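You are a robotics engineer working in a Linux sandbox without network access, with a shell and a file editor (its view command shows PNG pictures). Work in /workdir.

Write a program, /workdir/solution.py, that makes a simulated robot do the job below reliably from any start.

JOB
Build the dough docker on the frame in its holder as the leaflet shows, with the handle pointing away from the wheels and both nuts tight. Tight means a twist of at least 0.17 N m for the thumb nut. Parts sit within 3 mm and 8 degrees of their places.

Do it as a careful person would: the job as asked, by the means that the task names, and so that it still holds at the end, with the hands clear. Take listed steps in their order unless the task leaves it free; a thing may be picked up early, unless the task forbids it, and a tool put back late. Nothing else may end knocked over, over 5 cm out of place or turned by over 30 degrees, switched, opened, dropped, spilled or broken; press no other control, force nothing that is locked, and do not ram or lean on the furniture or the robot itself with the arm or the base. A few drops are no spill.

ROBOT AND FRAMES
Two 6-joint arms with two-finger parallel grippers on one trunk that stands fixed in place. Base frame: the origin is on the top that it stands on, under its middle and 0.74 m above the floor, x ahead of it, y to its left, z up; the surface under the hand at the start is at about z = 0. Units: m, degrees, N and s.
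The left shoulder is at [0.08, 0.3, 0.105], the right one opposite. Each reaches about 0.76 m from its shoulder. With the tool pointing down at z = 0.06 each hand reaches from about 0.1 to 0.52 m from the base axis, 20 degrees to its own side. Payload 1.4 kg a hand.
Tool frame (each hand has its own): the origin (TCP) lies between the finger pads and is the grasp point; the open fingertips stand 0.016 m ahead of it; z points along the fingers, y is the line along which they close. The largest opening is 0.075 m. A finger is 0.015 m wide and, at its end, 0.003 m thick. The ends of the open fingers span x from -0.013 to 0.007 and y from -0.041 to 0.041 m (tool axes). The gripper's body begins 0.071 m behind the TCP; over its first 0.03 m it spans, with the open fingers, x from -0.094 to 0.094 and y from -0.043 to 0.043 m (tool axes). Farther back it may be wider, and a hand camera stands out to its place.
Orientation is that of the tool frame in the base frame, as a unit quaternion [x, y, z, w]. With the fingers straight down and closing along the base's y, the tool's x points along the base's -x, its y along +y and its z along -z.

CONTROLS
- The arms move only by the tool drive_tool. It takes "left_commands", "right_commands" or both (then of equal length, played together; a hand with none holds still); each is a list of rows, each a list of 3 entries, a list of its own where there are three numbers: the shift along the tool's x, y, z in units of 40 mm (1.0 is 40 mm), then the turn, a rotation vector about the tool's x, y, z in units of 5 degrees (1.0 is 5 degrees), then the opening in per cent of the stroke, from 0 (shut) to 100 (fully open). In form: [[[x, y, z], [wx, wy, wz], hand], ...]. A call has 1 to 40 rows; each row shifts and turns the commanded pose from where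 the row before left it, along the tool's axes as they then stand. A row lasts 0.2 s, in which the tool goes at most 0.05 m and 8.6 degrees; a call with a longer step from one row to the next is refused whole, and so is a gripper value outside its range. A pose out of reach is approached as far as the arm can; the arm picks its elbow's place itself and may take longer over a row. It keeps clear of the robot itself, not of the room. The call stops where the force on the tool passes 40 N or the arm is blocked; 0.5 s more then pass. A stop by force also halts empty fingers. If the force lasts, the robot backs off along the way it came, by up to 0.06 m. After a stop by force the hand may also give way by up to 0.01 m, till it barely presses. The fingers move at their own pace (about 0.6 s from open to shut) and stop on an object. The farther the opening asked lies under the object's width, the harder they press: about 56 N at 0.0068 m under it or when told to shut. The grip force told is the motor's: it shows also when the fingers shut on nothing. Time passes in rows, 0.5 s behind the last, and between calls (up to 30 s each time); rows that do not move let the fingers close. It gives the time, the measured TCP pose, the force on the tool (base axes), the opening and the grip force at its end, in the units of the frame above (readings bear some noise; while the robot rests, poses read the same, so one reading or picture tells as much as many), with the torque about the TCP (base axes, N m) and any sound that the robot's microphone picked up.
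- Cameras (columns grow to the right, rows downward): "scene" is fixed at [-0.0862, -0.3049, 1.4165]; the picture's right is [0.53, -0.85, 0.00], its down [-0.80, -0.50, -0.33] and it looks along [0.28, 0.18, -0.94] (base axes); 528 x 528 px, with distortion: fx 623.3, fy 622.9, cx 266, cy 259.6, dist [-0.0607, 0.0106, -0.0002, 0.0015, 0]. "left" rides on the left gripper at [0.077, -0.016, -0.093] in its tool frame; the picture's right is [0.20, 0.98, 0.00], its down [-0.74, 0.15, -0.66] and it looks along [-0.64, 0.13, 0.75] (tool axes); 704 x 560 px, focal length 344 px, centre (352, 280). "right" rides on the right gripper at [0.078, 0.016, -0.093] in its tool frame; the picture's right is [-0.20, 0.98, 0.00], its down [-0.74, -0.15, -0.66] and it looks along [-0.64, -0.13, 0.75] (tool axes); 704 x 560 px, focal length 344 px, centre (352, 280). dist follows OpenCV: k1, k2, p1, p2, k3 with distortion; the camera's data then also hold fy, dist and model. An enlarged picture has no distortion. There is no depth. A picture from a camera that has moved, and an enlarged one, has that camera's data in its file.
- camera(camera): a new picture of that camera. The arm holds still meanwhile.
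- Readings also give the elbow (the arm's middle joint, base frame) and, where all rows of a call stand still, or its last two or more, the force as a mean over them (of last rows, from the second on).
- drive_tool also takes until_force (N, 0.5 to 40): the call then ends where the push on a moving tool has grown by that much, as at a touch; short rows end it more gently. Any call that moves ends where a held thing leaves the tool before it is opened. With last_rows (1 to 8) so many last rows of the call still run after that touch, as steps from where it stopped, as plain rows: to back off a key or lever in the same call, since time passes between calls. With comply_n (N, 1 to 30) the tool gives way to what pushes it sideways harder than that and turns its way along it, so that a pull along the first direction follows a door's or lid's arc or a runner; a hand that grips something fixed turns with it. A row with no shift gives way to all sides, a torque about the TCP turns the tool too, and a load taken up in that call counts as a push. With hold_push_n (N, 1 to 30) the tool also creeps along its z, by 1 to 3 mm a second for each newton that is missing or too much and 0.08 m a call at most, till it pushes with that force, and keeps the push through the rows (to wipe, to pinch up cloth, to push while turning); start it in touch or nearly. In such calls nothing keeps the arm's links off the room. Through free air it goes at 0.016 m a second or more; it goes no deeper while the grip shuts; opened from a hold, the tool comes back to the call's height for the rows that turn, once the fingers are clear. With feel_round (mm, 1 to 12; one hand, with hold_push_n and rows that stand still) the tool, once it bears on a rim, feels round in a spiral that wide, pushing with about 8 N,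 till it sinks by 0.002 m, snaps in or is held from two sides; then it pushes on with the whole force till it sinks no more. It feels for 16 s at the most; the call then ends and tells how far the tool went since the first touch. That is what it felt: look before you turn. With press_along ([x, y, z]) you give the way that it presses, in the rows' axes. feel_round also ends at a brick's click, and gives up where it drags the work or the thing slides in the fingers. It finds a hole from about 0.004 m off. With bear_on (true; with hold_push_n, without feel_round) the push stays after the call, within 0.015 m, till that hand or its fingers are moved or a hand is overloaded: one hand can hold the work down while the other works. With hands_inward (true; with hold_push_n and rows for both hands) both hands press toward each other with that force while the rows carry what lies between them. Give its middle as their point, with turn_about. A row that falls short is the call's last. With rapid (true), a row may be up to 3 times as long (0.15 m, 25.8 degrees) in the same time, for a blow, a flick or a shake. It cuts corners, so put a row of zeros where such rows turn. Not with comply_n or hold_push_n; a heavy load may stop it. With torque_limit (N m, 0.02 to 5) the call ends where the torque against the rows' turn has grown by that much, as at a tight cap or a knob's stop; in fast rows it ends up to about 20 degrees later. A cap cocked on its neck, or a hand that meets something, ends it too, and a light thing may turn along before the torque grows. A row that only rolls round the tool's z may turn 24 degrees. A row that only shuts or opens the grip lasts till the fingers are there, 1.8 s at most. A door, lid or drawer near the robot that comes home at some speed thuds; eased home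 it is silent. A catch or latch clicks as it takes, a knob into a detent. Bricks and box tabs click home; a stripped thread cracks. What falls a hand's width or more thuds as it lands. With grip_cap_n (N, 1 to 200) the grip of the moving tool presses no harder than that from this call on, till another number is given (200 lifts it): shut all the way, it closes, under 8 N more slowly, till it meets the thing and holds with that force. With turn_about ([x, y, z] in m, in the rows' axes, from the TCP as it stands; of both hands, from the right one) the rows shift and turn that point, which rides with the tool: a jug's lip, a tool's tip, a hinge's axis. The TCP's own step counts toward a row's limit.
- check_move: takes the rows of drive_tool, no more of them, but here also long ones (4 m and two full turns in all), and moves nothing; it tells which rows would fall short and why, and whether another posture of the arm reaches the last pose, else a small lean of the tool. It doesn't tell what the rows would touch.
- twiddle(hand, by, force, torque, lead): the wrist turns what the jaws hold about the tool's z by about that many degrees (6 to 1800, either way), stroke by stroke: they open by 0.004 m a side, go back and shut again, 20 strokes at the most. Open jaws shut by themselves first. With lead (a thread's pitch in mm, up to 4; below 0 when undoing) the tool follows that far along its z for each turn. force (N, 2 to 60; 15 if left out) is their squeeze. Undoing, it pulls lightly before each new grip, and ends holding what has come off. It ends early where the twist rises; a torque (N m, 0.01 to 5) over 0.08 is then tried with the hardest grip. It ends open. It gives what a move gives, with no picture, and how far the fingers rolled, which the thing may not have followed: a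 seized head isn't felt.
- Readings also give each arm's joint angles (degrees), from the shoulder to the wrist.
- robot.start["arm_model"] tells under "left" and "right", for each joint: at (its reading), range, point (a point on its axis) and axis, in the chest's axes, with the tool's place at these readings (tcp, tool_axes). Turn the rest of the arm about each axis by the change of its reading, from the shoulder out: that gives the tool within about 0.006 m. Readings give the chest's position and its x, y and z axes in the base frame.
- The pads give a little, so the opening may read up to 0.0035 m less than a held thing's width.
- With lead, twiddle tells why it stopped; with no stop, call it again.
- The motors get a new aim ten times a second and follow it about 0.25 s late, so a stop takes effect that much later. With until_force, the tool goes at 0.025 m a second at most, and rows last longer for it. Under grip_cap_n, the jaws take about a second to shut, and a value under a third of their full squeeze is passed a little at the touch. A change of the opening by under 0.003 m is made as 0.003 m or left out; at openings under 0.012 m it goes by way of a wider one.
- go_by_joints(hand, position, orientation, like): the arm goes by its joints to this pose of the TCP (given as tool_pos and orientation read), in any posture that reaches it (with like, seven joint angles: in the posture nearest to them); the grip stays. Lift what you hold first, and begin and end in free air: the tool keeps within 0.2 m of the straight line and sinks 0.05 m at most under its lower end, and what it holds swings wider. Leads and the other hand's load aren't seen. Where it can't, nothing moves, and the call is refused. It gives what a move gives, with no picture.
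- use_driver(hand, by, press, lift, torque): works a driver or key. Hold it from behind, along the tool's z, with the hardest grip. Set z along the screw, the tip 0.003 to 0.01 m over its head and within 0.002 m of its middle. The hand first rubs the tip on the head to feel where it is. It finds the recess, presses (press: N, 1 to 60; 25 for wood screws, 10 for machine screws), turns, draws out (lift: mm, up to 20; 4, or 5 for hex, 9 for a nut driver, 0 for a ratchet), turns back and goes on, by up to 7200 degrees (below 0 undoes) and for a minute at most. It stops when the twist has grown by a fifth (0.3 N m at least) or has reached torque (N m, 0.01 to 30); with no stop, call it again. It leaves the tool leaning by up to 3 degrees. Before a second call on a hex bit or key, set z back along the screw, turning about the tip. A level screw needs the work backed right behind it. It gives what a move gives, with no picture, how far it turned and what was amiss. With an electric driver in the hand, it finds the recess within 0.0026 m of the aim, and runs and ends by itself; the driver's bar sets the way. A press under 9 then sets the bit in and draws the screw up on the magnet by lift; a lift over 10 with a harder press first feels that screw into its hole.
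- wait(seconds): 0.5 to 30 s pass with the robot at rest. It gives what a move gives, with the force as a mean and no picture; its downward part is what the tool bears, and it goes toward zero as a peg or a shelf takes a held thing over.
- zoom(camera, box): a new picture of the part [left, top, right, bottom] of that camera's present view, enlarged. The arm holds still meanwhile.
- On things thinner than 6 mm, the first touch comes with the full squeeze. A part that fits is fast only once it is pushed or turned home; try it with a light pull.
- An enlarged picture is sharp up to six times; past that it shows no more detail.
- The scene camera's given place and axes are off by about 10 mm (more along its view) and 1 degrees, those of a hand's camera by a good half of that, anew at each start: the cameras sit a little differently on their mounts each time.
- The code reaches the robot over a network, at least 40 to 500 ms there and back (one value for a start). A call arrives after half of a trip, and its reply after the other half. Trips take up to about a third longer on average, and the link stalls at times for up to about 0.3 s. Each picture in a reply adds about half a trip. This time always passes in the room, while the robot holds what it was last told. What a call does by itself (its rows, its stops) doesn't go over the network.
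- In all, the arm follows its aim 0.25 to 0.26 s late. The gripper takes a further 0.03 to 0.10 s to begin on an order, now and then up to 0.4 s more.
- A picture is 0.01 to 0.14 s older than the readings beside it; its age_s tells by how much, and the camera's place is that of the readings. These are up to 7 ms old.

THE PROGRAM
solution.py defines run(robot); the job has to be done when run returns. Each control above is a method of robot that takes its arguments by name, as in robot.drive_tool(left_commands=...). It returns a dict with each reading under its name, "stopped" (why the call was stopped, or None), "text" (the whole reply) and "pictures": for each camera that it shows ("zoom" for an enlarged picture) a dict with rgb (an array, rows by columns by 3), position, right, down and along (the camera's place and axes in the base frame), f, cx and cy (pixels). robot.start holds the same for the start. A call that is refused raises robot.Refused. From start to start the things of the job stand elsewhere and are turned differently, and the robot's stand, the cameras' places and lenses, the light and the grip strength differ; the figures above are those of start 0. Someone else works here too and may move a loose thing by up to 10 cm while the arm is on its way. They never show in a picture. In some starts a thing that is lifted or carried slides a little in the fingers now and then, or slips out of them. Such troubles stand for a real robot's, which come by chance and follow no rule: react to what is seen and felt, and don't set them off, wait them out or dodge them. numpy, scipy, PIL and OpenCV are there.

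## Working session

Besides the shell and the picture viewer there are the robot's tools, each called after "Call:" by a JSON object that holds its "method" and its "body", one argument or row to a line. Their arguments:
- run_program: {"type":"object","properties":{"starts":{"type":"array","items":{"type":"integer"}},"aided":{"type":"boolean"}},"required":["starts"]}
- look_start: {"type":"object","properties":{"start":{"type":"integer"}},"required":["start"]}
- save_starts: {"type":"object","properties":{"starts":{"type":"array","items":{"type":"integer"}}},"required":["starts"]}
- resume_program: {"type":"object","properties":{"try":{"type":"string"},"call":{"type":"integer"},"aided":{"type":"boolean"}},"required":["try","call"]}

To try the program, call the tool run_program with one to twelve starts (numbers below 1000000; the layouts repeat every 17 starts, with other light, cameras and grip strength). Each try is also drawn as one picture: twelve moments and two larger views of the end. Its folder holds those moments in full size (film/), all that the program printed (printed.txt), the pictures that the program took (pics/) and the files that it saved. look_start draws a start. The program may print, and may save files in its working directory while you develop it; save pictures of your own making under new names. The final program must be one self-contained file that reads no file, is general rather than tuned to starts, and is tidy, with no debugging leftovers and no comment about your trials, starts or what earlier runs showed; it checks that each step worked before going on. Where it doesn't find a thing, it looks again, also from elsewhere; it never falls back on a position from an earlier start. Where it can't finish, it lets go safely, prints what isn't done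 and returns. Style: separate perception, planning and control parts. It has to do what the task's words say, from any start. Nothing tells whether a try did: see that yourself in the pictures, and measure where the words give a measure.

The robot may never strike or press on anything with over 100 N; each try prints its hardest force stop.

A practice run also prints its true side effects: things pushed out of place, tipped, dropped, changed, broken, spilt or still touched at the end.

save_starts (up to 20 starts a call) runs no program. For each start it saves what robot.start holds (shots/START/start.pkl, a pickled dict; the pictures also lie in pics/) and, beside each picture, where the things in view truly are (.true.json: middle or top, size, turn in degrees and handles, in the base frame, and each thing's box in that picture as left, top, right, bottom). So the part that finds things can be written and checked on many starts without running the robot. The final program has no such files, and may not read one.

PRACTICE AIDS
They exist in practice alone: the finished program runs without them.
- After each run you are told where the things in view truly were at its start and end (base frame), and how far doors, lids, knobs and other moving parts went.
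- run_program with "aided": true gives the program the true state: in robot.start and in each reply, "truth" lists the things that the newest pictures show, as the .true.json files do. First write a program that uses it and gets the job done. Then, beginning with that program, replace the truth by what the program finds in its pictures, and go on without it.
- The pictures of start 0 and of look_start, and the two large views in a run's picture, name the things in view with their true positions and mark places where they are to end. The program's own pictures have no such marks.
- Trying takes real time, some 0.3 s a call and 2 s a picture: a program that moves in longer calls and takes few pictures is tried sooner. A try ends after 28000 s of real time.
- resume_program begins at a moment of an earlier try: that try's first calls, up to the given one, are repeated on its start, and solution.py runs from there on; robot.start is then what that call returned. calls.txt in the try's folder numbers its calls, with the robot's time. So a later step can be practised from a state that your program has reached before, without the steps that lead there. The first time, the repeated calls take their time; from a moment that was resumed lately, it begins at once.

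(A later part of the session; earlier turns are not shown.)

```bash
                raise Setback(f"no free way for the {hand.side} arm to stand aside")


E
cat > src/j_survey.py <<'E'
# =============================================================================
# Control: looking round
# =============================================================================
# Poses of the left hand (x, y, z, heading, tilt) that see its half of the table; the right hand mirrors them.
ROUND_OF_VIEWS = ((0.40, 0.33, 0.17, 3, 20), (0.30, 0.33, 0.17, 5, 5), (0.17, 0.12, 0.15, -65, 0),
                  (0.27, 0.15, 0.17, -35, 5), (0.27, 0.30, 0.15, -95, 0), (0.24, 0.48, 0.15, -55, 0))
# Poses that see the frame from close by: distance short of it, height, heading from the arm's own, tilt.
CALIBRATION_VIEWS = ((0.12, 0.19, 0, 20), (0.07, 0.195, 0, 35), (0.02, 0.195, 45, 45), (0.02, 0.195, -45, 45),
                     (0.04, 0.2, 0, 55))
SPARE_VIEWS = ((0.14, 0.18, 30, 25), (0.14, 0.18, -30, 25), (0.17, 0.15, 0, 35))
MOST_GLANCES = 30


class Survey:
    """Finds the cameras, the frame, the errors of the arms and the parts."""

    def __init__(self, crew):
        self.crew, self.scene = crew, crew.scene
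        self.calibration = Calibration([hand.arm for hand in crew.hands])
        self.shots = []

    def maps(self):
        cover = self.scene.cover()
        return [TableMap(shot, cover) for shot in self.shots]

    def look_round(self):
        for hand in self.crew.hands:
            self.find_camera(hand)
        for hand in self.crew.hands:
            self.shots.append(hand.look())
            side = hand.arm.outward
            for x, y, z, heading, tilt in ROUND_OF_VIEWS:
                if self.crew.go(hand, [tool_pose((x, y * side, z), heading * side, tilt)]):
                    self.shots.append(hand.look())
        self.find_frame()
        for hand in self.crew.hands:
            self.crew.park(self.crew.other(hand))
            self.calibrate(hand)
        self.scene.leaflet = find_leaflet(self.shots)
        maps = self.maps()
        find_parts(maps, self.scene, fallen=False)
        self.search(maps)

    @staticmethod
    def find_camera(hand):
        """Finds where the camera sits on the hand, from how it sees the fingers."""
        views = {}
        for opening in (MAX_OPENING, 0):
            hand.open_to(opening)
            views[opening] = View(hand.look(hand.tool[:3, 3], 2.4, wide=True).view.pictures)
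        fit = fit_mount(hand.arm, views.pop(0), views)
        note("mount", hand.side, fit.support, (inverse(fit.pose) - hand.arm.read_mount)[:3, 3] / MM)  # DBG
        hand.arm.mount = inverse(fit.pose)

    def find_frame(self):
        self.scene.leaflet = find_leaflet(self.shots)
        first = self.maps()
        for maps in itertools.chain([first], ([table] for table in self.glances(first))):
            self.scene.holder = self.scene.frame = find_holder(maps)
            if self.scene.holder is not None:
                return
        raise Unfinished("the frame is not to be seen")

    def calibrate(self, hand):
        for number, (back, height, aside, tilt) in enumerate(CALIBRATION_VIEWS + SPARE_VIEWS):
            count, place = self.calibration.count(hand.arm), self.scene.holder[:3, 3]
            if number >= len(CALIBRATION_VIEWS) and count >= 3:
                break
            heading = heading_of(place - hand.arm.base)
            T = tool_pose(place - back * direction(heading) + height * UP, heading + aside, tilt)
            if not np.isfinite(self.crew.room(hand).cost(T[None], 0)[0]) or not self.crew.go(hand, [T]):
                continue
            shot = hand.look(place + 0.1 * UP, 2, wide=True)
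            self.shots.append(shot)
            fit, lead = sight_holder(shot, self.scene.holder, roughly=count == 0)
            note("calib", hand.side, round(fit.support, 2), fit.count, round(lead))  # DBG
            if fit.support > 0.45:
                self.calibration.add(shot, fit, lead)
                self.scene.holder = self.scene.frame = self.calibration.holder
        note("errors", hand.arm.errors, self.calibration.place)  # DBG
        if not self.calibration.count(hand.arm):
            raise Unfinished(f"the {hand.side} camera does not make out the frame")

    def glances(self, maps, near=None):
        """New views of the table, each time of where something that those maps miss is likeliest to be."""
        rooms = [self.crew.room(hand, alone=True) for hand in self.crew.hands]
        odds, taken = likely_places(rooms, near), []
        for _ in range(MOST_GLANCES):
            for table in maps:
                odds = odds * (1 - table.seen * clearness(table.range))
            views = [(share / (1 + distance(hand.tool, T)), hand, T) for hand, room in zip(self.crew.hands, rooms)
                     for share, T in overlooks(room, odds) if not any(np.allclose(T, before) for before in taken)]
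            _, hand, T = max(views, key=lambda view: view[0])
            taken.append(T)
            self.crew.park(self.crew.other(hand))
            hand.asked = 0
            maps = [TableMap(hand.look(), self.scene.cover())] if self.crew.go(hand, [T]) else []
            note("glance", hand.side, T[:3, 3], ht(T), len(maps))  # DBG
            [draw(table.shot, [], "glance") for table in maps]  # DBG
            yield from maps

    def search(self, maps=()):
        """Looks for the parts that are missing, till none is or all the table has been seen."""
        near, self.scene.lost_near = self.scene.lost_near, None
        glances = self.glances(maps, near)
        while any(self.scene.missing(kind) for kind in STOCK) and (table := next(glances, None)):
            find_parts([table], self.scene, fallen=not maps)

    def inspect(self):
        """Checks that the finished docker stands upright in its holder."""
        middle = carried(self.scene.frame, UP * 0.09)
        for hand in self.crew.hands:
            self.crew.park(self.crew.other(hand))
            hand.asked = MAX_OPENING
            poses = lookouts(self.crew.room(hand), middle + 0.06 * UP, yaw_of(self.scene.frame))
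            if self.crew.go(hand, poses[:6]):
                shot = hand.look(middle, 1.5)
                fit = locate(self.scene.assembly(), shot.view, [shot.seen(self.scene.frame)], trust(3 * MM, 2, 2), 10 * MM)
                note("inspect", fit.support, fit.count, lean_of(shot.camera @ fit.pose))  # DBG
                draw(shot, [(self.scene.assembly(), fit.pose)], "inspect")  # DBG
                if fit.support > 0.3 and lean_of(shot.camera @ fit.pose) < 6:
                    return
        raise Unfinished("the docker is not seen to stand upright in its holder")


E
cat > src/k_pick.py <<'E'
# =============================================================================
# Control: fetching a part
# =============================================================================
GRIP_FORCE = 25
MOST_PLANS = 150
LEEWAY = 3 * MM * np.array([(0, 0, 0), (1, 0, 0), (0, 1, 0), (-1, 0, 0), (0, -1, 0)])


class Picker:
    def __init__(self, crew, survey):
        self.crew, self.scene, self.survey = crew, crew.scene, survey

    def holder(self):
        """The hand that holds a part, if one does; a part that has slipped out is noted as lost."""
        for hand in self.crew.hands:
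            if hand.held and not hand.holding:
                print(f"a {hand.held.name} has slipped out of the {hand.side} hand")
                self.scene.lost_near, hand.held = hand.tool[:3, 3], None
        return next((hand for hand in self.crew.hands if hand.held), None)

    def fetch(self, step):
        """Gets the step's part into a hand by a grip that can seat it: that hand, and the seated part's pose."""
        for _ in range(8):
            hand = self.holder()
            if hand:
                seats, cost = mount_costs(self.crew.room(hand, alone=True), step, inverse(hand.hold)[None])
                note("seat", ht(seats[0] @ inverse(hand.hold)), cost[0])  # DBG
                if cost[0] < 60:
                    return hand, seats[0]
                self.set_down(hand)
            hand, transfer = self.approach(step)
            if self.take(hand, transfer) and transfer.stop is not None:
                self.set_down(hand, [transfer.stop])
        raise Setback("no grip is found that can seat it")

    def parts(self, kind):
        return [thing for thing in self.scene.loose if thing.kind is kind]

    def approach(self, step):
        """Plans the next move of a part, and brings the open hand over it."""
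        if self.scene.lost_near is not None or not self.parts(step.kind):
            self.survey.search()
        if not self.parts(step.kind):
            raise Unfinished(f"no {step.kind.name} is to be seen")
        for _ in range(MOST_PLANS):
            rooms = [self.crew.room(hand, alone=True) for hand in self.crew.hands]
            transfer = plan_transfer(rooms, self.parts(step.kind), step)
            if transfer is None:
                break
            hand = next(hand for hand in self.crew.hands if hand.arm is transfer.arm)
            note("PLAN", step, hand.side, transfer.thing.pose[:2, 3], ht(transfer.pick), round(transfer.cost, 1), transfer.stop is None)  # DBG
            self.crew.park(self.crew.other(hand))
            hand.asked = step.kind.width + FINGER_PLAY
            way = self.crew.way(hand, raised(transfer.pick, HOVER), [shifted(transfer.pick, shift) for shift in LEEWAY])
            if way is not None:
                hand.travel(way)
                return hand, transfer
            hand.shunned.append(transfer.pick)
        for hand in self.crew.hands:
            hand.shunned.clear()
        self.forget(self.parts(step.kind)[0])
        raise Setback("no hand can take it where it is thought to lie")

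    def forget(self, thing):
        self.scene.loose.remove(thing)
        self.scene.lost_near = thing.middle

    def sight(self, hand, thing, reach):
        """Looks at a loose part from close by; tells how far it is from where it was believed to be."""
        shot = hand.look(thing.middle, 2.5 if thing.kind.length < 50 else 1.5)
        seen, support = sight_part(shot, thing, reach)
        note("sight", thing.kind.name, round(support, 2), (seen - thing.pose)[:3, 3] / MM, versus(thing.kind, seen))  # DBG
        if support < 0.36:
            self.forget(thing)
            self.scene.misses.append(thing.middle)
            raise Setback(f"the {thing.kind.name} is not where it was seen")
        off, thing.pose = distance(seen, thing.pose) + 0.2 * MM * turn_between(seen, thing.pose), seen
        return off

    def take(self, hand, transfer):
        """Goes down on the part, grips it and lifts it; tells if it did, for a closer look may call for a new plan."""
        thing, kind = transfer.thing, transfer.thing.kind
        grasp = inverse(thing.pose) @ transfer.pick
        for _ in range(3):
            off = self.sight(hand, thing, 25 * MM)
            if not np.isfinite(self.crew.room(hand).cost(raised(thing.pose @ grasp, MM)[None], hand.asked, thing)[0]):
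                hand.shunned.append(thing.pose @ grasp)
                return False
            if off < 4 * MM:
                break
            hand.glide(raised(thing.pose @ grasp, HOVER))
        try:
            hand.settle(thing.pose @ grasp, 1.5 * MM, tries=2)
            self.sight(hand, thing, 6 * MM)
            if distance(hand.tool, thing.pose @ grasp) > 1.8 * MM:
                hand.settle(thing.pose @ grasp, 1.2 * MM)
            self.grip(hand, thing, thing.pose @ grasp @ inverse(transfer.grip))
        except Setback:
            hand.shunned.append(transfer.pick)
            hand.open_to(kind.width + FINGER_PLAY)
            hand.rise(HOVER)
            raise
        hand.rise(HOVER)
        see_held(hand, hand.look(hand.tool[:3, 3], 3 if kind.length < 50 else 1.7))
        return True

    def grip(self, hand, thing, place):
        hand.open_to(0, GRIP_FORCE)
        hand.held, hand.hold = thing.kind, inverse(hand.tool) @ place
        hand.hold[1, 3] -= carried(hand.hold, thing.kind.solids[0].pose[:3, 3] * (0, 0, 1))[1]
        note("gripped", hand.opening, hand.reply[hand.side + "_grip_force"])  # DBG
        if not hand.holding:
            hand.held = None
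            raise Setback(f"the fingers did not close on the {thing.kind.name}")
        self.scene.loose.remove(thing)

    def set_down(self, hand, wishes=()):
        """Sets the held part down on the table, at one of the wished poses if it can."""
        kind, grip, room = hand.held, inverse(hand.hold), self.crew.room(hand)
        wishes = [T for T in wishes if np.isfinite(room.cost(raised(T @ grip, MM)[None], kind.width + FINGER_PLAY)[0])]
        for place in [*wishes, *resting_places(room, kind, grip)[:30]]:
            way = self.crew.way(hand, raised(place @ grip, HOVER), [place @ grip])
            if way is not None:
                hand.travel(way)
                see_held(hand, hand.look(hand.tool[:3, 3], 3 if kind.length < 50 else 1.7))
                hand.glide(raised(place @ inverse(hand.hold), 6 * MM))
                hand.press(raised(place @ inverse(hand.hold), -MM), 0.15)
                hand.open_to(kind.width + FINGER_PLAY)
                hand.held = None
                self.scene.loose.append(Thing(kind, place))
                hand.rise(HOVER)
                return
        raise Setback(f"there is no place to set the {kind.name} down")


def see_held(hand, shot):
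    """Finds how the part sits in the fingers now."""
    fit = find_held(hand.held, shot.view, inverse(hand.arm.camera_in_tool), hand.hold)
    hold = hand.arm.camera_in_tool @ fit.pose
    note("held", round(fit.support, 2), fit.count, drift(hand.hold, hold)[:3] / MM, np.degrees(drift(hand.hold, hold)[3:]), versus(hand.held, shot.camera @ fit.pose))  # DBG
    if fit.support > 0.25:
        hand.hold = hold
    return fit


E
cat > src/l_mount.py <<'E'
# =============================================================================
# Control: putting a part on the frame; heights are of its underside, in mm over the frame's foot
# =============================================================================
SEAT_TOLERANCE = 2.0
NUT_SINKS = 3.0           # a nut slides that far onto its stud before the thread takes
NUT_PITCH = 1.0
NUT_SQUEEZE, NUT_CLEAR = 17.0, 50.0      # openings while it is turned, and while the hand goes back
TIGHT_TORQUE = 0.33       # N m; well over the twist asked for, as the joints' friction blurs the reading
MOST_STROKES = 60


class Mounting:
    """Lines the held part up with its post, slides it down, lets it go and checks that it sits."""

    def __init__(self, crew, hand, step, goal):
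        self.crew, self.scene, self.hand, self.step, self.kind = crew, crew.scene, hand, step, step.kind
        self.assembly = self.scene.assembly()
        self.seat = inverse(self.scene.frame) @ goal
        self.frame = self.scene.frame        # as this hand finds it in its present posture
        self.watcher = None

    def tool_at(self, height, spin=0.0, frame=None):
        """The tool's pose with the part at that height, plumb over or under the middle of the stud."""
        middle = (SHOULDER + STUD_TOP) / 2
        part = (self.frame if frame is None else frame) @ raised(self.seat, (middle - self.step.z) * MM)
        return spun_about_z(raised(part, (height - middle) * MM), spin) @ inverse(self.hand.hold)

    def height(self, frame=None):
        part = (self.hand.tool @ self.hand.hold)[:3, 3]
        return carried(inverse(self.frame if frame is None else frame), part)[2] / MM

    def run(self):
        self.crew.park(self.crew.other(self.hand))
        if not self.crew.go(self.hand, [self.tool_at(STUD_TOP + APPROACH - 4)]):
            self.hand.shunned.append(self.tool_at(STUD_TOP + APPROACH - 4))
            raise Setback("there is no way to the frame")
        try:
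            self.put_on()
        except Setback:
            if self.hand.holding or not self.has_dropped_home():
                self.withdraw()
                raise
        self.hand.held = None
        self.fasten()
        self.scene.mounted.append(Thing(self.kind, self.scene.frame @ self.seat))
        self.withdraw()

    def put_on(self):
        if self.kind in (HANDLE, LINK, NUT):
            self.call_watcher()
        self.frame = self.sight_frame()
        self.hand.glide(self.tool_at(STUD_TOP + 5), 0.3)
        self.frame = self.sight_frame()
        if self.kind is LINK:
            self.pass_edge(STUD_TOP, 7)
        else:
            self.frame = self.pass_edge(STUD_TOP, STUD_TOP - SHOULDER - 5)
            self.pass_edge(SHOULDER, 7)
        for _ in range(4):
            self.slide_down()
            self.hand.open_to(self.kind.width + RELEASE_PLAY)
            height = self.height_on_post(self.height())
            if height < self.step.z + SEAT_TOLERANCE:
                return
            self.hand.glide(self.tool_at(max(height, self.lowest())), 0.3)
            self.hand.open_to(0, GRIP_FORCE)
        raise Unfinished(f"the {self.kind.name} sticks {height - self.step.z:.0f} mm over its seat")

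    def fasten(self):
        """What is left to do once the part is on."""

    def withdraw(self):
        self.hand.rise((STUD_TOP + APPROACH - 4 - self.height()) * MM, 0.3 if self.hand.holding else 0.7)
        if self.watcher:
            self.crew.park(self.watcher)

    def call_watcher(self):
        """Brings the other hand's camera to where it sees the part from the side."""
        if not self.watcher:
            watcher, part = self.crew.other(self.hand), (self.hand.tool @ self.hand.hold)[:3, 3]
            watcher.asked = MAX_OPENING
            across = heading_of(part - self.hand.arm.camera(self.hand.joints)[:3, 3])
            if self.crew.go(watcher, lookouts(self.crew.room(watcher), part - 0.02 * UP, across)[:6]):
                self.watcher = watcher

    def sight_frame(self):
        """Where the frame stands for the hand, from how the cameras see the held part stand to it."""
        hand, kind = self.hand, self.kind
        if not hand.holding:
            raise Setback(f"the {kind.name} is no longer in the fingers")
        shot = hand.look((hand.tool @ hand.hold)[:3, 3] - 0.01 * UP, 2)
        held = see_held(hand, shot)
        stand = locate(self.assembly, shot.view.behind(kind.shape, held.pose), [shot.seen(self.frame)],
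                       trust(2 * MM, 0.7, 0.7), 6 * MM)
        note("frame", round(stand.support, 2), stand.count, rel(held, stand), versus(None, shot.camera @ stand.pose))  # DBG
        draw(shot, [(kind.shape, held.pose), (self.assembly, stand.pose)], "aim")  # DBG
        sightings = [(held, stand)] if min(held.support, stand.support) > 0.25 else []
        frame, part = shot.camera @ stand.pose if sightings else self.frame, hand.tool @ hand.hold
        if not sightings:
            self.call_watcher()
        if self.watcher:
            shot = self.watcher.look(part[:3, 3] - 0.01 * UP, 3.5)
            held, stand = watch_held(shot, self.assembly, self.scene.frame, kind, finger_shape(round(hand.opening)),
                                     inverse(frame) @ part, hand.hold)
            note("watch", round(stand.support, 2), round(held.support, 2), held.count, rel(held, stand))  # DBG
            draw(shot, [(kind.shape, held.pose), (self.assembly, stand.pose)], "watch")  # DBG
            if min(held.support, stand.support) > 0.3:
                sightings.append((held, stand))
        if not sightings:
            raise Setback(f"the frame is not seen under the {kind.name}")
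        seen = frame @ relative_pose(sightings)
        note("fused", rel(relative_pose(sightings)), true_place(kind))  # DBG
        hand.hold = inverse(hand.tool) @ pose(part[:3, 3], seen[:3, :3])
        return shifted(frame, part[:3, 3] - seen[:3, 3])

    def pass_edge(self, edge, depth):
        """Slides the part that far (mm) past an edge of its post; where the frame is then seen to stand."""
        hand = self.hand
        for _ in range(4):
            hand.settle(self.tool_at(edge + 3), 1.0 * MM, hand.hold[:3, 3])
            stopped = hand.press(self.tool_at(edge - depth), 0.2)
            frame = self.sight_frame()
            note("EDGE", edge, stopped, self.height(frame), hand.strain / MM)  # DBG
            if self.height(frame) < edge - min(depth - 3.7, 3):
                return frame
            hand.rise((edge + 6 - self.height(frame)) * MM, 0.2)
            self.call_watcher()
            self.frame = self.sight_frame()
            hand.glide(self.tool_at(edge + 5), 0.3)
            self.frame = self.sight_frame()
        raise Setback(f"the {self.kind.name} does not go onto its post")

    def lowest(self):
        """The height down to which the hand has room to carry the part."""
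        left = free_descent(self.crew.room(self.hand), self.step,
                            (self.scene.frame @ self.seat @ inverse(self.hand.hold))[None])[0][0]
        return min(self.step.z + left / MM - 2, SHOULDER if self.kind is LINK else SHOULDER - 7)

    def slide_down(self):
        top, bottom = self.height(), self.lowest()
        for height in np.linspace(top, bottom, int(abs(top - bottom) / 28) + 2)[1:]:
            stopped = self.hand.press(self.tool_at(height))
            note("down", round(height), self.hand.strain / MM, self.hand.reply[self.hand.side + "_wrist_force"], tru(self.kind.name.split()[-1], "frame")[-90:])  # DBG
            if stopped or self.hand.strain[2] < -5 * MM:
                break

    def sight_on_post(self, hand, frame, low, high):
        """The height of the part that is let go on its post, and where the frame stands; None if it is not seen."""
        low, high = (low - self.step.z) * MM, (high - self.step.z) * MM
        middle = carried(frame @ self.seat, UP * (low + high + self.kind.height * MM) / 2)
        shot = hand.look(middle, 2 if high - low < 0.03 else 1.3)
        part, stand = find_on_post(shot, self.assembly, frame, self.kind, self.seat, low, high)
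        relative = inverse(stand.pose) @ part.pose
        note("POST", round(part.support, 2), part.count, round(stand.support, 2), rel(relative), "seat", self.step.z)  # DBG
        if min(part.support, stand.support) < 0.28 or part.count < 25:
            return None
        return relative[2, 3] / MM, shot.camera @ stand.pose

    def height_on_post(self, at_most):
        """How high the part is on its post; where this hand cannot tell, the other one looks."""
        found = self.sight_on_post(self.hand, self.frame, self.step.z - 1, at_most + 4)
        if found is None:
            self.call_watcher()
            found = self.watcher and self.sight_on_post(self.watcher, self.scene.frame, self.step.z - 1, at_most + 4)
        if found is None:
            raise Setback(f"the {self.kind.name} is not seen on its post")
        return found[0]

    def has_dropped_home(self):
        """Whether a part that has left the fingers sits on its seat all the same."""
        self.hand.open_to(self.kind.width + RELEASE_PLAY)
        self.withdraw()
        middle = carried(self.scene.frame @ self.seat, UP * self.kind.height * MM / 2)
        poses = lookouts(self.crew.room(self.hand), middle + 0.04 * UP, yaw_of(self.scene.frame))
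        highest = STUD_TOP - NUT_SINKS if self.kind is NUT else self.step.z
        found = self.crew.go(self.hand, poses[:6]) and self.sight_on_post(self.hand, self.scene.frame, highest - 1, highest + 9)
        return bool(found) and found[0] < highest + SEAT_TOLERANCE


class Screwing(Mounting):
    """Sets a nut on its stud and turns it down, stroke by stroke, till the twist stops the hand twice running."""

    def put_on(self):
        self.call_watcher()
        self.frame = self.sight_frame()
        self.hand.glide(self.tool_at(STUD_TOP + 5), 0.3)
        self.frame = self.sight_frame()
        self.pass_edge(STUD_TOP, NUT_SINKS + 2)

    def stroke_span(self):
        """How far the hand has room to turn clockwise."""
        angles = np.arange(0, 200, 5)
        room = self.crew.room(self.hand)
        cost = np.max([room.cost(np.array([self.tool_at(height, -angle, self.scene.frame) for angle in angles]), NUT_CLEAR)
                       for height in (self.step.z, STUD_TOP)], axis=0)
        return angles[max(6, np.argmax(np.append(cost, np.inf) > max(8, cost[0] + 1)) - 1)]

    def fasten(self):
        hand = self.hand
        if self.watcher:
            self.crew.park(self.watcher)
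        span = self.stroke_span()
        frames = [self.frame, self.frame]        # as found from both ends of the stroke

        def arc(height, start, end):
            return hand.arm.joints_for(np.array([self.tool_at(height, -angle, blend(*frames, angle / span))
                                                 for angle in np.linspace(start, end, 25)]))

        def look(end, height):
            found = self.sight_on_post(hand, frames[end], height - 2, height + 2)
            if found:
                frames[end] = blend(frames[end], found[1], 0.7)
            return found[0] if found else height

        height, stops = STUD_TOP - NUT_SINKS, 0
        checkpoint(None, "fasten", [self.hand.side, self.step.x, self.seat, self.frame])  # DBG
        for stroke in range(MOST_STROKES):
            push = 2.0 if height > STUD_TOP - NUT_SINKS - 0.6 else 0.3
            pace = 0.9 if height > self.step.z + 0.9 else 0.5
            stopped = hand.follow(arc(height - push, 0, span), pace, NUT_SQUEEZE, grip_cap_n=200, torque_limit=TIGHT_TORQUE)
            turned = (yaw_of(self.frame @ self.seat) - yaw_of(hand.tool @ hand.hold) + 90) % 360 - 90
            note("STROKE", stroke, round(turned), "of", span, hand.opening, hand.reply[hand.side + "_grip_force"], hand.strain / MM, hand.reply[hand.side + "_wrist_torque"], tru("nut", "frame"))  # DBG
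            stops = stops + 1 if stopped and "torque" in stopped else 0
            height = max(self.step.z, height - NUT_PITCH * turned / 360)
            hand.open_to(NUT_CLEAR)
            if stops >= 2 and turned < 70 and height < self.step.z + SEAT_TOLERANCE:
                return
            if not stopped and stroke % 6 == 0:
                height = look(1, height)
            hand.follow(arc(height, np.clip(turned, 0, span), 0))
            height = look(0, height)
        raise Unfinished("the thumb nut does not come tight")


E
rm src/i_job.py
cat > src/m_job.py <<'E'
# =============================================================================
# Control: the job
# =============================================================================
ATTEMPTS = 6


class Job:
    def __init__(self, robot):
        self.crew = Crew(robot)
        self.survey = Survey(self.crew)
        self.picker = Picker(self.crew, self.survey)

    @property
    def steps_left(self):
        return leaflet_steps()[len(self.crew.scene.mounted):]

    def build(self):
        if not self.crew.scene.things():  # DBG
            self.survey.look_round()
        while self.steps_left:
            checkpoint(self, "step")  # DBG
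            self.do(self.steps_left[0])
        self.survey.inspect()

    def do(self, step):
        for _ in range(ATTEMPTS):
            try:
                hand, goal = self.picker.fetch(step)
                (Screwing if step.kind is NUT else Mounting)(self.crew, hand, step, goal).run()
            except Setback as setback:
                print(f"{step}: {setback}")
                note("SETBACK", setback)  # DBG
            if step not in self.steps_left:
                return
        raise Unfinished(f"{ATTEMPTS} attempts have failed")

    def leave(self):
        """Sets down what is still held, and takes both hands clear."""
        for hand in self.crew.hands:
            try:
                if self.picker.holder() is hand:
                    self.picker.set_down(hand)
                self.crew.park(hand)
            except Setback as setback:
                print(f"the {hand.side} hand is not clear: {setback}")


def run(robot):
    job = Job(robot)
    job = begin(robot)  # DBG
    try:
        job.build()
        print("The dough docker is built, and both nuts are tight.")
    except (Setback, Unfinished) as trouble:
        print(f"Stopped: {trouble}. Not done: {'; '.join(map(str, job.steps_left)) or 'the last check'}.")
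    job.leave()
E
cat > hook.py <<'E'
# ---------------------------------------------------------------- development harness
import builtins, json, os, pickle, sys, time, traceback
np.set_printoptions(precision=1, suppress=True, linewidth=200)
NAMES = {'docker wheel': WHEEL, 'spacer ring': RING, 'long sleeve': SLEEVE, 'docker handle': HANDLE, 'top link': LINK, 'thumb nut': NUT}
KINDS = {k.name: k for k in STOCK}
class Dev:
    calls = 0; clock = 0; truth = []; log = None; job = None; state = None
class Counted:
    def __init__(self, robot, start):
        self.robot, self.start, self.Refused = robot, start, robot.Refused
    def __getattr__(self, name):
        def call(**kw):
            Dev.calls += 1
            r = getattr(self.robot, name)(**kw)
            Dev.clock = r.get('clock', Dev.clock)
            if r.get('truth'): Dev.truth = r['truth']
            for l in r.get('text', '').splitlines():
                if not l.startswith(('clock', 'left_', 'right_', 'chest', 'left joints allow', 'right joints allow')) and name not in ('zoom', 'camera', 'check_move'): note('  >', l[:250])
            return r
        return call
def tru(*names):
    return ' | '.join('%s %s y%.0f t%s' % (t['name'].split()[-1], (np.array(t['centre']) * 1e3).round().astype(int), t['yaw'], t.get('tilt')) for t in sorted(Dev.truth, key=lambda t: (t['name'] == 'docker frame', t['centre'][2])) if t['name'].split()[-1] in names and abs(t['centre'][2]) > .024)
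def note(*a):
    print('%4d %5.0f' % (Dev.calls, Dev.clock), *[round(float(x), 2) if isinstance(x, (float, np.floating)) else x for x in a], file=Dev.log, flush=True)
def ht(T): return '%.0f/%.0f' % (wrap(heading_of(T[:3, 1]) - 90), np.degrees(np.arctan2(T[:3, 2] @ np.cross(T[:3, 1], UP), -T[2, 2])))
def versus(kind, T):
    mid = carried(T, kind.solids[0].pose[:3, 3] if kind else (0, 0, .0815))
    c = [t for t in Dev.truth if NAMES.get(t['name'], 0) is kind or (kind is None and t['name'] == 'docker frame')]
    if not c: return ''
    t = min(c, key=lambda t: np.linalg.norm(mid - t['centre']))
    return 'est-true %s yaw %.1f true tilt %s est %.1f' % ((mid - t['centre']) / MM, wrap(yaw_of(T) - t['yaw'], (kind.spin or 1e-3) if kind else 360), t.get('tilt'), lean_of(T))
def draw(shot, items, name):
    pic = shot.view.pictures[0]; im = pic.rgb[:, :, ::-1].copy()
    for k, (shape, T) in enumerate(items):
        for p, P, n in View([pic], shot.view.blind).edges(shape, T):
            for u in p.project(P): cv2.circle(im, (int(round(u[0] * 16)), int(round(u[1] * 16))), 12, [(255, 0, 255), (0, 255, 255), (255, 255, 0)][k % 3], -1, cv2.LINE_AA, 4)
    os.makedirs('dbg', exist_ok=True); cv2.imwrite('dbg/%04d_%s.jpg' % (Dev.calls, name), im)
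    pickle.dump(dict(side=shot.arm.side, joints=shot.joints, pics=[(cv2.imencode('.png', p.rgb)[1], p.focal, p.centre) for p in shot.view.pictures], blind=shot.view.blind.solids, camera=shot.camera,
                     cit=shot.arm.camera_in_tool, poses=[T for _, T in items], truth=Dev.truth, mounted=len(Dev.job.crew.scene.mounted)), open('dbg/%04d_%s.pkl' % (Dev.calls, name), 'wb'))
def plain(x):
    if isinstance(x, Kind): return ('@kind', x.name)
    if isinstance(x, Thing): return ('@Thing', {k: plain(v) for k, v in vars(x).items()})
    if isinstance(x, list): return [plain(v) for v in x]
    return x
def revive(x):
    if isinstance(x, tuple) and x and isinstance(x[0], str):
        if x[0] == '@kind': return KINDS[x[1]]
        if x[0] == '@Thing': return Thing(**{k: revive(v) for k, v in x[1].items()})
    if isinstance(x, list): return [revive(v) for v in x]
    return x
def checkpoint(_, name, extra=None):
    crew = Dev.job.crew
    s = dict(name=name, calls=Dev.calls, extra=plain(extra), scene={k: plain(v) for k, v in vars(crew.scene).items()},
             hands=[dict({k: plain(v) for k, v in vars(h).items() if k not in ('robot', 'arm', 'reply')}, reply={k: v for k, v in h.reply.items() if k != 'pictures'}) for h in crew.hands],
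             arms=[(h.arm.mount, h.arm.errors) for h in crew.hands])
    os.makedirs('cp', exist_ok=True); pickle.dump(s, open('cp/%04d.pkl' % Dev.calls, 'wb')); note('checkpoint', name, Dev.calls, 'real %.0f cpu %.0f' % (time.time() - Dev.t0, time.process_time()))
def begin(robot):
    Dev.log = open('log.txt', 'w'); Dev.t0 = time.time()
    if 'arm_model' in robot.start and robot.start['clock'] == 0:
        pickle.dump(robot.start, open('start.pkl', 'wb')); Dev.truth = robot.start.get('truth') or []
        Dev.job = Job(Counted(robot, robot.start))
        return Dev.job
    s = pickle.load(open(RESUME, 'rb'))
    job = Dev.job = Job(Counted(robot, pickle.load(open(ORIGIN, 'rb')))); Dev.calls = s['calls']
    vars(job.crew.scene).update({k: revive(v) for k, v in s['scene'].items()})
    for h, d, (m, e) in zip(job.crew.hands, s['hands'], s['arms']):
        vars(h).update({k: revive(v) for k, v in d.items()}); h.arm.mount = m; h.arm.set_errors(e)
    Dev.state = (s['name'], revive(s['extra']))
    if 'experiment' in globals(): experiment(job, Dev.state)
    return job
def true_place(kind):
    f = [t for t in Dev.truth if t['name'] == 'docker frame']; c = [t for t in Dev.truth if NAMES.get(t['name'], 0) is kind and t['centre'][2] > .1]
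    if not f or not c: return ''
    f = f[0]; t = max(c, key=lambda t: t['centre'][2]); p = carried(inverse(upright(np.array(f['centre']) - .0815 * UP, f['yaw'])), t['centre']) / MM
    return 'true mid %s tilt %s frame tilt %s' % (p.round(1), t.get('tilt'), f.get('tilt'))
def rel(a, b=None):
    T = a if b is None else inverse(b.pose) @ a.pose
    return '%s lean %s' % ((T[:3, 3] / MM).round(1), np.degrees(T[:2, 2]).round(1))
_run = run
def run(robot):
    try: _run(robot)
    except Exception:
        traceback.print_exc(file=Dev.log); Dev.log.flush(); print('FAILED', traceback.format_exc()[-500:])
    note('END real %.0f cpu %.0f' % (time.time() - Dev.t0, time.process_time()))
E
cat > build.py <<'E'
"""build.py final | build.py dev|EXPERIMENT.py [RUN CALL]"""
import sys,glob,re,os
src=''.join(open(f).read() for f in sorted(glob.glob('/workdir/dev/src/*.py')))
if sys.argv[1]=='final':
    src=src.replace("        if not self.crew.scene.things():  # DBG\n    ","")
    out=''.join(l for l in src.splitlines(True) if '# DBG' not in l).rstrip()+'\n'
else:
    out=src+open('/workdir/dev/hook.py').read()+(open(sys.argv[1]).read() if sys.argv[1]!='dev' else '')
    out=out.replace("    job = Job(robot)\n","")
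    if len(sys.argv)>2:
        d=glob.glob('/workdir/runs/%s'%sys.argv[2])[0]
        o=d
        while not os.path.exists(o+'/start.pkl'): o=re.search(r"ORIGIN = '(.*)/start.pkl'",open(o+'/solution.py').read()).group(1)
        out+="\nRESUME = '%s/cp/%04d.pkl'\nORIGIN = '%s/start.pkl'\n"%(d,int(sys.argv[3]),o); print(os.path.basename(d))
compile(out,'solution.py','exec'); open('/workdir/solution.py','w').write(out); print(len(out.splitlines()),'lines')
E
python build.py dev; python -m pyflakes /workdir/solution.py 2>&1 | head; df -h /workdir | tail -1; du -sh /workdir/runs
```

```text
2397 lines
python3.13: No module named pyflakes
/dev/vda        252G  3.5G   78G   5% /
2.0G	/workdir/runs
```

```bash
cd /workdir/dev; cat > lint.py <<'E'
import ast,sys,builtins,symtable,collections,re
src=open('/workdir/solution.py').read(); top=symtable.symtable(src,'s','exec')
G={s.get_name() for s in top.get_symbols() if s.is_assigned() or s.is_imported() or s.is_namespace()}|set(dir(builtins))
def walk(t):
    for s in t.get_symbols():
        if s.is_global() and s.is_referenced() and s.get_name() not in G: print('undefined',s.get_name(),'in',t.get_name())
    for c in t.get_children(): walk(c)
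walk(top)
words=collections.Counter(re.findall(r'\w+',src))
for n in ast.walk(ast.parse(src)):
    if isinstance(n,(ast.FunctionDef,ast.ClassDef)) and words[n.name]==1 and not n.name.startswith('__') and n.name!='run': print('unused',n.name)
for g in G-set(dir(builtins)):
    if words[g]==1 and g!='run': print('unused global',g)
print('longest line',max(map(len,src.splitlines())))
E
python build.py final; python lint.py; python build.py dev
```

```text
2282 lines
longest line 139
2397 lines
```

Call:
{"method": "run_program", "body": {
  "starts": [0,7],
  "aided": true
}}

```text
start 0: the program ran to its end; ended at 721 s after 659 calls; force stops 0; side effects: none; picture: runs/020_start0/film.png
truly, at the start (base frame, m): docker wheel middle [0.524, -0.135, 0.007], turned 58.0 degrees; spacer ring middle [0.41, 0.391, 0.005], turned -180.0 degrees; docker wheel middle [0.266, 0.417, 0.007], turned 150.0 degrees; spacer ring middle [0.305, 0.243, 0.005], turned 13.0 degrees; docker wheel middle [0.233, 0.193, 0.007], turned 3.0 degrees; spacer ring middle [0.366, 0.233, 0.005], turned -22.0 degrees; docker wheel middle [0.312, 0.147, 0.007], turned -101.0 degrees; spacer ring middle [0.312, 0.311, 0.005], turned 64.0 degrees; docker wheel middle [0.445, 0.131, 0.007], turned -150.0 degrees; long sleeve middle [0.366, -0.412, 0.021], turned -48.0 degrees; long sleeve middle [0.593, -0.406, 0.021], turned -81.0 degrees; docker handle middle [0.405, -0.136, 0.013], turned 98.0 degrees; top link middle [0.345, -0.22, 0.016], turned -90.0 degrees; thumb nut middle [0.501, -0.296, 0.009], turned 165.0 degrees; thumb nut middle [0.287, -0.088, 0.009], turned 102.0 degrees; docker frame middle [0.45, -0.01, 0.081], turned -90.0 degrees
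truly, at the end (base frame, m): docker wheel middle [0.451, 0.017, 0.099], turned 86.0 degrees; docker wheel middle [0.451, 0.017, 0.052], turned 78.0 degrees; docker wheel middle [0.45, 0.017, 0.123], turned -31.0 degrees; docker wheel middle [0.45, 0.017, 0.028], turned -102.0 degrees; docker wheel middle [0.451, 0.017, 0.076], turned -174.0 degrees; long sleeve middle [0.366, -0.412, 0.021], turned -48.0 degrees; long sleeve middle [0.45, -0.036, 0.042], turned -13.0 degrees; docker handle middle [0.282, 0.037, 0.013], turned -120.0 degrees; top link middle [0.345, -0.22, 0.016], turned -90.0 degrees; thumb nut middle [0.501, -0.296, 0.009], turned 165.0 degrees; thumb nut middle [0.287, -0.088, 0.009], turned 102.0 degrees
handle on the square post, 43 mm up: stopped in row 6 (right hand): the held thing left the tool; the commanded pose is now the measured one
a handle has slipped out of the right hand
handle on the square post, 43 mm up: no hand can take it where it is thought to lie
handle on the square post, 43 mm up: the handle does not go onto its post
handle on the square post, 43 mm up: the handle does not go onto its post
handle on the square post, 43 mm up: the handle does not go onto its post
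handle on the square post, 43 mm up: the handle does not go onto its post
Stopped: 6 attempts have failed. Not done: handle on the square post, 43 mm up; sleeve on the square post, 69 mm up; top link on both studs, 112 mm up; thumb nut on the round post, 120 mm up; thumb nut on the square post, 120 mm up.

start 7: the program ran to its end; ended at 815 s after 650 calls; force stops 0; side effects: dk handle is still touched; picture: runs/020_start7/film.png
truly, at the start (base frame, m): docker wheel middle [0.326, -0.026, 0.007], turned -68.0 degrees; spacer ring middle [0.455, 0.113, 0.005], turned -121.0 degrees; docker wheel middle [0.303, 0.062, 0.007], turned 95.0 degrees; spacer ring middle [0.402, -0.166, 0.005], turned 108.0 degrees; docker wheel middle [0.696, 0.224, 0.007], turned 121.0 degrees; spacer ring middle [0.365, 0.243, 0.005], turned -80.0 degrees; docker wheel middle [0.478, 0.248, 0.007], turned -1.0 degrees; spacer ring middle [0.177, 0.115, 0.005], turned 168.0 degrees; docker wheel middle [0.443, 0.425, 0.007], turned 18.0 degrees; long sleeve middle [0.532, -0.004, 0.021], turned 61.0 degrees; long sleeve middle [0.362, -0.546, 0.021], turned 24.0 degrees; docker handle middle [0.2, -0.032, 0.013], turned 27.0 degrees; top link middle [0.345, -0.27, 0.016], turned -90.0 degrees; thumb nut middle [0.529, -0.282, 0.009], turned -69.0 degrees; thumb nut middle [0.266, -0.255, 0.009], turned 20.0 degrees; docker frame middle [0.45, -0.06, 0.081], turned -90.0 degrees
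truly, at the end (base frame, m): docker wheel middle [0.451, -0.034, 0.099], turned -79.0 degrees; spacer ring middle [0.451, -0.034, 0.064], turned -142.0 degrees; docker wheel middle [0.451, -0.033, 0.076], turned 104.0 degrees; docker wheel middle [0.45, -0.034, 0.123], turned 104.0 degrees; spacer ring middle [0.451, -0.033, 0.087], turned -110.0 degrees; docker wheel middle [0.45, -0.034, 0.052], turned -40.0 degrees; spacer ring middle [0.451, -0.034, 0.111], turned 99.0 degrees; docker wheel middle [0.451, -0.033, 0.028], turned -40.0 degrees; long sleeve middle [0.532, -0.004, 0.021], turned 61.0 degrees; long sleeve middle [0.45, -0.085, 0.042], turned 80.0 degrees; docker handle middle [0.45, -0.141, 0.178], turned -90.0 degrees; top link middle [0.345, -0.27, 0.016], turned -90.0 degrees; thumb nut middle [0.529, -0.282, 0.009], turned -69.0 degrees; thumb nut middle [0.266, -0.255, 0.009], turned 20.0 degrees; docker frame middle [0.45, -0.059, 0.081], turned -90.0 degrees; leaflet middle [0.675, -0.086, 0.133], turned -89.0 degrees
handle on the square post, 43 mm up: the handle does not go onto its post
handle on the square post, 43 mm up: there is no place to set the handle down
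handle on the square post, 43 mm up: there is no place to set the handle down
handle on the square post, 43 mm up: there is no place to set the handle down
handle on the square post, 43 mm up: there is no place to set the handle down
handle on the square post, 43 mm up: there is no place to set the handle down
Stopped: 6 attempts have failed. Not done: handle on the square post, 43 mm up; sleeve on the square post, 69 mm up; top link on both studs, 112 mm up; thumb nut on the round post, 120 mm up; thumb nut on the square post, 120 mm up.
the right hand is not clear: there is no place to set the handle down
```

```bash
cd /workdir/runs; grep -n "checkpoint\|END" 020_start0/log.txt | cut -c1-80; head -75 020_start0/log.txt | cut -c1-170
```

```text
31:  94    78 checkpoint step 94 real 155 cpu 20
62: 124   126 checkpoint step 124 real 225 cpu 22
95: 154   156 checkpoint step 154 real 289 cpu 24
126: 182   187 checkpoint step 182 real 350 cpu 27
156: 209   215 checkpoint step 209 real 404 cpu 29
188: 239   244 checkpoint step 239 real 464 cpu 32
220: 268   274 checkpoint step 268 real 522 cpu 35
251: 298   310 checkpoint step 298 real 587 cpu 38
278: 324   341 checkpoint step 324 real 643 cpu 42
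304: 347   366 checkpoint step 347 real 690 cpu 46
335: 377   405 checkpoint step 377 real 751 cpu 51
651: 659   721 END real 1622 cpu 157
   6     2 mount left 0.64 [-1.  -4.  -3.9]
  12     5 mount right 0.65 [ 4.8 -2.4 -5.3]
  50    34 holder 0.76 316 
  56    44 calib left 0.79 744 180
  60    46 calib left 0.75 808 254
  64    49 calib left 0.59 331 88
  68    54 calib left 0.63 416 127
  72    56 calib left 0.6 350 102
  72    56 errors [ 0.  -0.1  0.1 -2.4  2.7 -0.6 -0.   0.  -0.5 -0.4 -0.2  0. ] [454.3 -10.7 -89.3]
  78    66 calib right 0.78 767 183
  82    68 calib right 0.76 809 249
  86    71 calib right 0.59 410 116
  90    76 calib right 0.61 405 135
  94    78 calib right 0.6 360 92
  94    78 errors [-0.   0.   0.1  5.6  0.8  0.9  0.2 -1.   0.9  0.4 -0.3 -0. ] [451.1  -9.5 -90. ]
  94    78 found handle 0.8 [ 406.  -132.7] 0 est-true [1.  3.3 0. ] yaw -0.8 true tilt 0 est 0.0
  94    78 found wheel 0.66 [ 525.6 -133.7] 0 est-true [1.6 1.3 0. ] yaw 0.5 true tilt 0 est 0.0
  94    78 found wheel 0.63 [263.  418.7] 0 est-true [-3.   1.7  0. ] yaw -0.5 true tilt 0 est 0.0
  94    78 found wheel 0.63 [313.2 147.1] 0 est-true [1.2 0.1 0. ] yaw -0.1 true tilt 0 est 0.0
  94    78 found wheel 0.62 [442.4 131.3] 0 est-true [-2.6  0.3  0. ] yaw 0.5 true tilt 0 est 0.0
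  94    78 found wheel 0.62 [231.4 193.7] 0 est-true [-1.6  0.7  0. ] yaw 0.3 true tilt 0 est 0.0
  94    78 found thumb nut 0.79 [ 501.9 -300.3] 0 est-true [ 0.9 -4.3 -0.5] yaw -0.0 true tilt 0 est 0.0
  94    78 found thumb nut 0.75 [288.5 -87.7] 0 est-true [ 1.5  0.3 -0.5] yaw 0.0 true tilt 0 est 0.0
  94    78 found spacer ring 0.79 [363.8 232.9] 0 est-true [-2.2 -0.1  0. ] yaw 0.0 true tilt 0 est 0.0
  94    78 found spacer ring 0.79 [303.3 242.9] 0 est-true [-1.7 -0.1  0. ] yaw -0.0 true tilt 0 est 0.0
  94    78 found spacer ring 0.76 [410.2 393. ] 0 est-true [0.2 2.  0. ] yaw -0.0 true tilt 0 est 0.0
  94    78 found spacer ring 0.75 [310.1 310.5] 0 est-true [-1.9 -0.5  0. ] yaw -0.0 true tilt 0 est 0.0
  94    78 found sleeve 0.77 [ 368.7 -417.4] 0 est-true [ 2.7 -5.4  0.5] yaw -0.0 true tilt 0 est 0.0
  94    78 found sleeve 0.75 [ 593.5 -405.5] 0 est-true [0.5 0.5 0.5] yaw 0.0 true tilt 0 est 0.0
  94    78 found top link 0.82 [ 345.9 -216.8] 0 est-true [0.9 3.2 0. ] yaw 0.7 true tilt 0 est 0.0
  94    78 checkpoint step 94 real 155 cpu 20
  94    78 PLAN wheel on the round post, 0 mm up left [0.3 0.1] -29/35 1.5 True
  99   101 sight wheel 0.66 [-1.3 -1.1  0.3] est-true [-0.1 -1.   0.3] yaw -0.5 true tilt 0 est 0.0
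 100   103    settle [0.9 1.  1.5]
 101   104    settle [ 0.1 -0.1  0.7]
 102   104 sight wheel 0.73 [ 0.3 -0.5 -0.3] est-true [ 0.2 -1.5  0. ] yaw -0.4 true tilt 0 est 0.0
 103   106 gripped 34.2 21.1
 105   107 held 0.66 336 [ 0.1  0.5 -0.6] [ 0.1  0.  -0. ] est-true [ 1.  -1.3  0.3] yaw 0.5 true tilt 1 est 0.6
 105   107 seat -30/35 1.46
 108   110 held 0.62 336 [-0.1 -0.   0. ] [ 0. -0. -0.] est-true [0.8 1.3 0.2] yaw 0.3 true tilt 0 est 0.5
 108   110 frame 0.65 382 [-25.4  -2.  165.6] lean [0.4 0.1] est-true [0.6 1.  0. ] yaw 0.1 true tilt 0 est 0.1
 108   110 fused [-25.4  -2.  165.6] lean [0.4 0.1] true mid [-25.   -2.  172.5] tilt 0 frame tilt 0
 110   111 held 0.59 336 [-0. -0.  0.] [ 0.1 -0.   0. ] est-true [ 2.   1.9 -0.3] yaw 0.1 true tilt 0 est 0.3
 110   111 frame 0.68 374 [-24.8   0.1 151.9] lean [0.3 0.1] est-true [1.9 2.1 0.3] yaw 0.2 true tilt 0 est 0.1
 110   111 fused [-24.8   0.1 151.9] lean [0.3 0.1] true mid [-25.    0.  159.5] tilt 0 frame tilt 0
 111   112    settle [-0.5  0.  -1.8]
 112   114    settle [-1.2 -0.1 -0.1]
 113   114    settle [ 1.5 -1.3  0.3]
 115   116 held 0.62 336 [-0.  0. -0.] [ 0.  -0.  -0.1] est-true [1.9 1.7 0.1] yaw 0.1 true tilt 0 est 0.2
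 115   116 frame 0.69 355 [-26.    0.7 137.3] lean [0.2 0.4] est-true [1.5 1.6 0.3] yaw 0.5 true tilt 0 est 0.1
 115   116 fused [-26.    0.7 137.3] lean [0.2 0.4] true mid [-26.    0.  144.5] tilt 0 frame tilt 0
 115   116 EDGE 150.0 None 137.34 [0.  0.5 1. ]
 116   117    settle [ 0.3 -0.2 -1.3]
 118   118 held 0.59 337 [-0. -0.  0.] [-0.  0. -0.] est-true [0.7 1.2 0.3] yaw 0.4 true tilt 0 est 0.1
 118   118 frame 0.66 425 [-26.2   0.7 126.6] lean [0. 0.] est-true [1.2 1.  0.2] yaw 0.5 true tilt 0 est 0.0
 118   118 fused [-26.2   0.7 126.6] lean [0. 0.] true mid [-26.    1.  133.5] tilt 0 frame tilt 0
 118   118 EDGE 133.0 None 126.61 [-0.6  0.6 -0.4]
 119   120 down 105 [-0.9  0.   0.8] [2.9, -1.6, 0.7] wheel [450  16 111] y-102 t0 | frame [450 -10  81] y-90 t0
 120   121 down 83 [-0.2  0.5  0.3] [0.5, -1.5, 1.2] wheel [450  16  89] y-102 t0 | frame [450 -10  81] y-90 t0
 121   123 down 61 [-0.2  1.  -1.2] [2.1, -1.3, 1.5] wheel [450  16  69] y-102 t1 | frame [450 -10  81] y-90 t0
 123   124 POST 0.55 249 0.73 [-26.2   0.1  21.1] lean [-0.2 -0.5] seat 21.0
 124   126 checkpoint step 124 real 225 cpu 22
 124   126 PLAN spacer ring on the round post, 14 mm up left [0.3 0.2] -10/40 0.8 True
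 127   129 sight spacer ring 0.87 [1.6 0.6 0.1] est-true [-0.   0.5  0.1] yaw -0.0 true tilt 0 est 0.0
 128   131    settle [-0.3 -0.   1.9]
 129   131 sight spacer ring 0.81 [ 0.1 -0.3 -0.1] est-true [ 0.1  0.2 -0. ] yaw -0.0 true tilt 0 est 0.0
 130   132    settle [-0.1  0.2  0.6]
 131   134 gripped 21.8 21.5
 133   136 held 0.72 196 [0.9 0.5 0.1] [ 0.8 -0.  -0. ] est-true [-0.8  0.8  0.3] yaw 0.0 true tilt 0 est 0.7
 133   136 seat -30/40 0.67
 136   139 held 0.65 194 [ 0.6  0.1 -0.2] [ 0.1 -0.1  0. ] est-true [ 1.2 -0.  -0.9] yaw -0.0 true tilt 0 est 0.2
 136   139 frame 0.6 317 [-25.7   3.6 169.7] lean [-0.2 -0.4] est-true [ 0.3  0.5 -0.1] yaw 0.0 true tilt 0 est 0.3
 136   139 fused [-25.7   3.6 169.7] lean [-0.2 -0.4] true mid [-26.    3.  175.5] tilt 0 frame tilt 0
 138   140 held 0.64 196 [-0.4 -0.   0.1] [-0.1  0.1  0. ] est-true [0.5 0.1 0.3] yaw -0.0 true tilt 0 est 0.3
 138   140 frame 0.64 373 [-26.3  -1.1 153.8] lean [ 0.  -0.2] est-true [0.2 1.  0.9] yaw 0.2 true tilt 0 est 0.4
```

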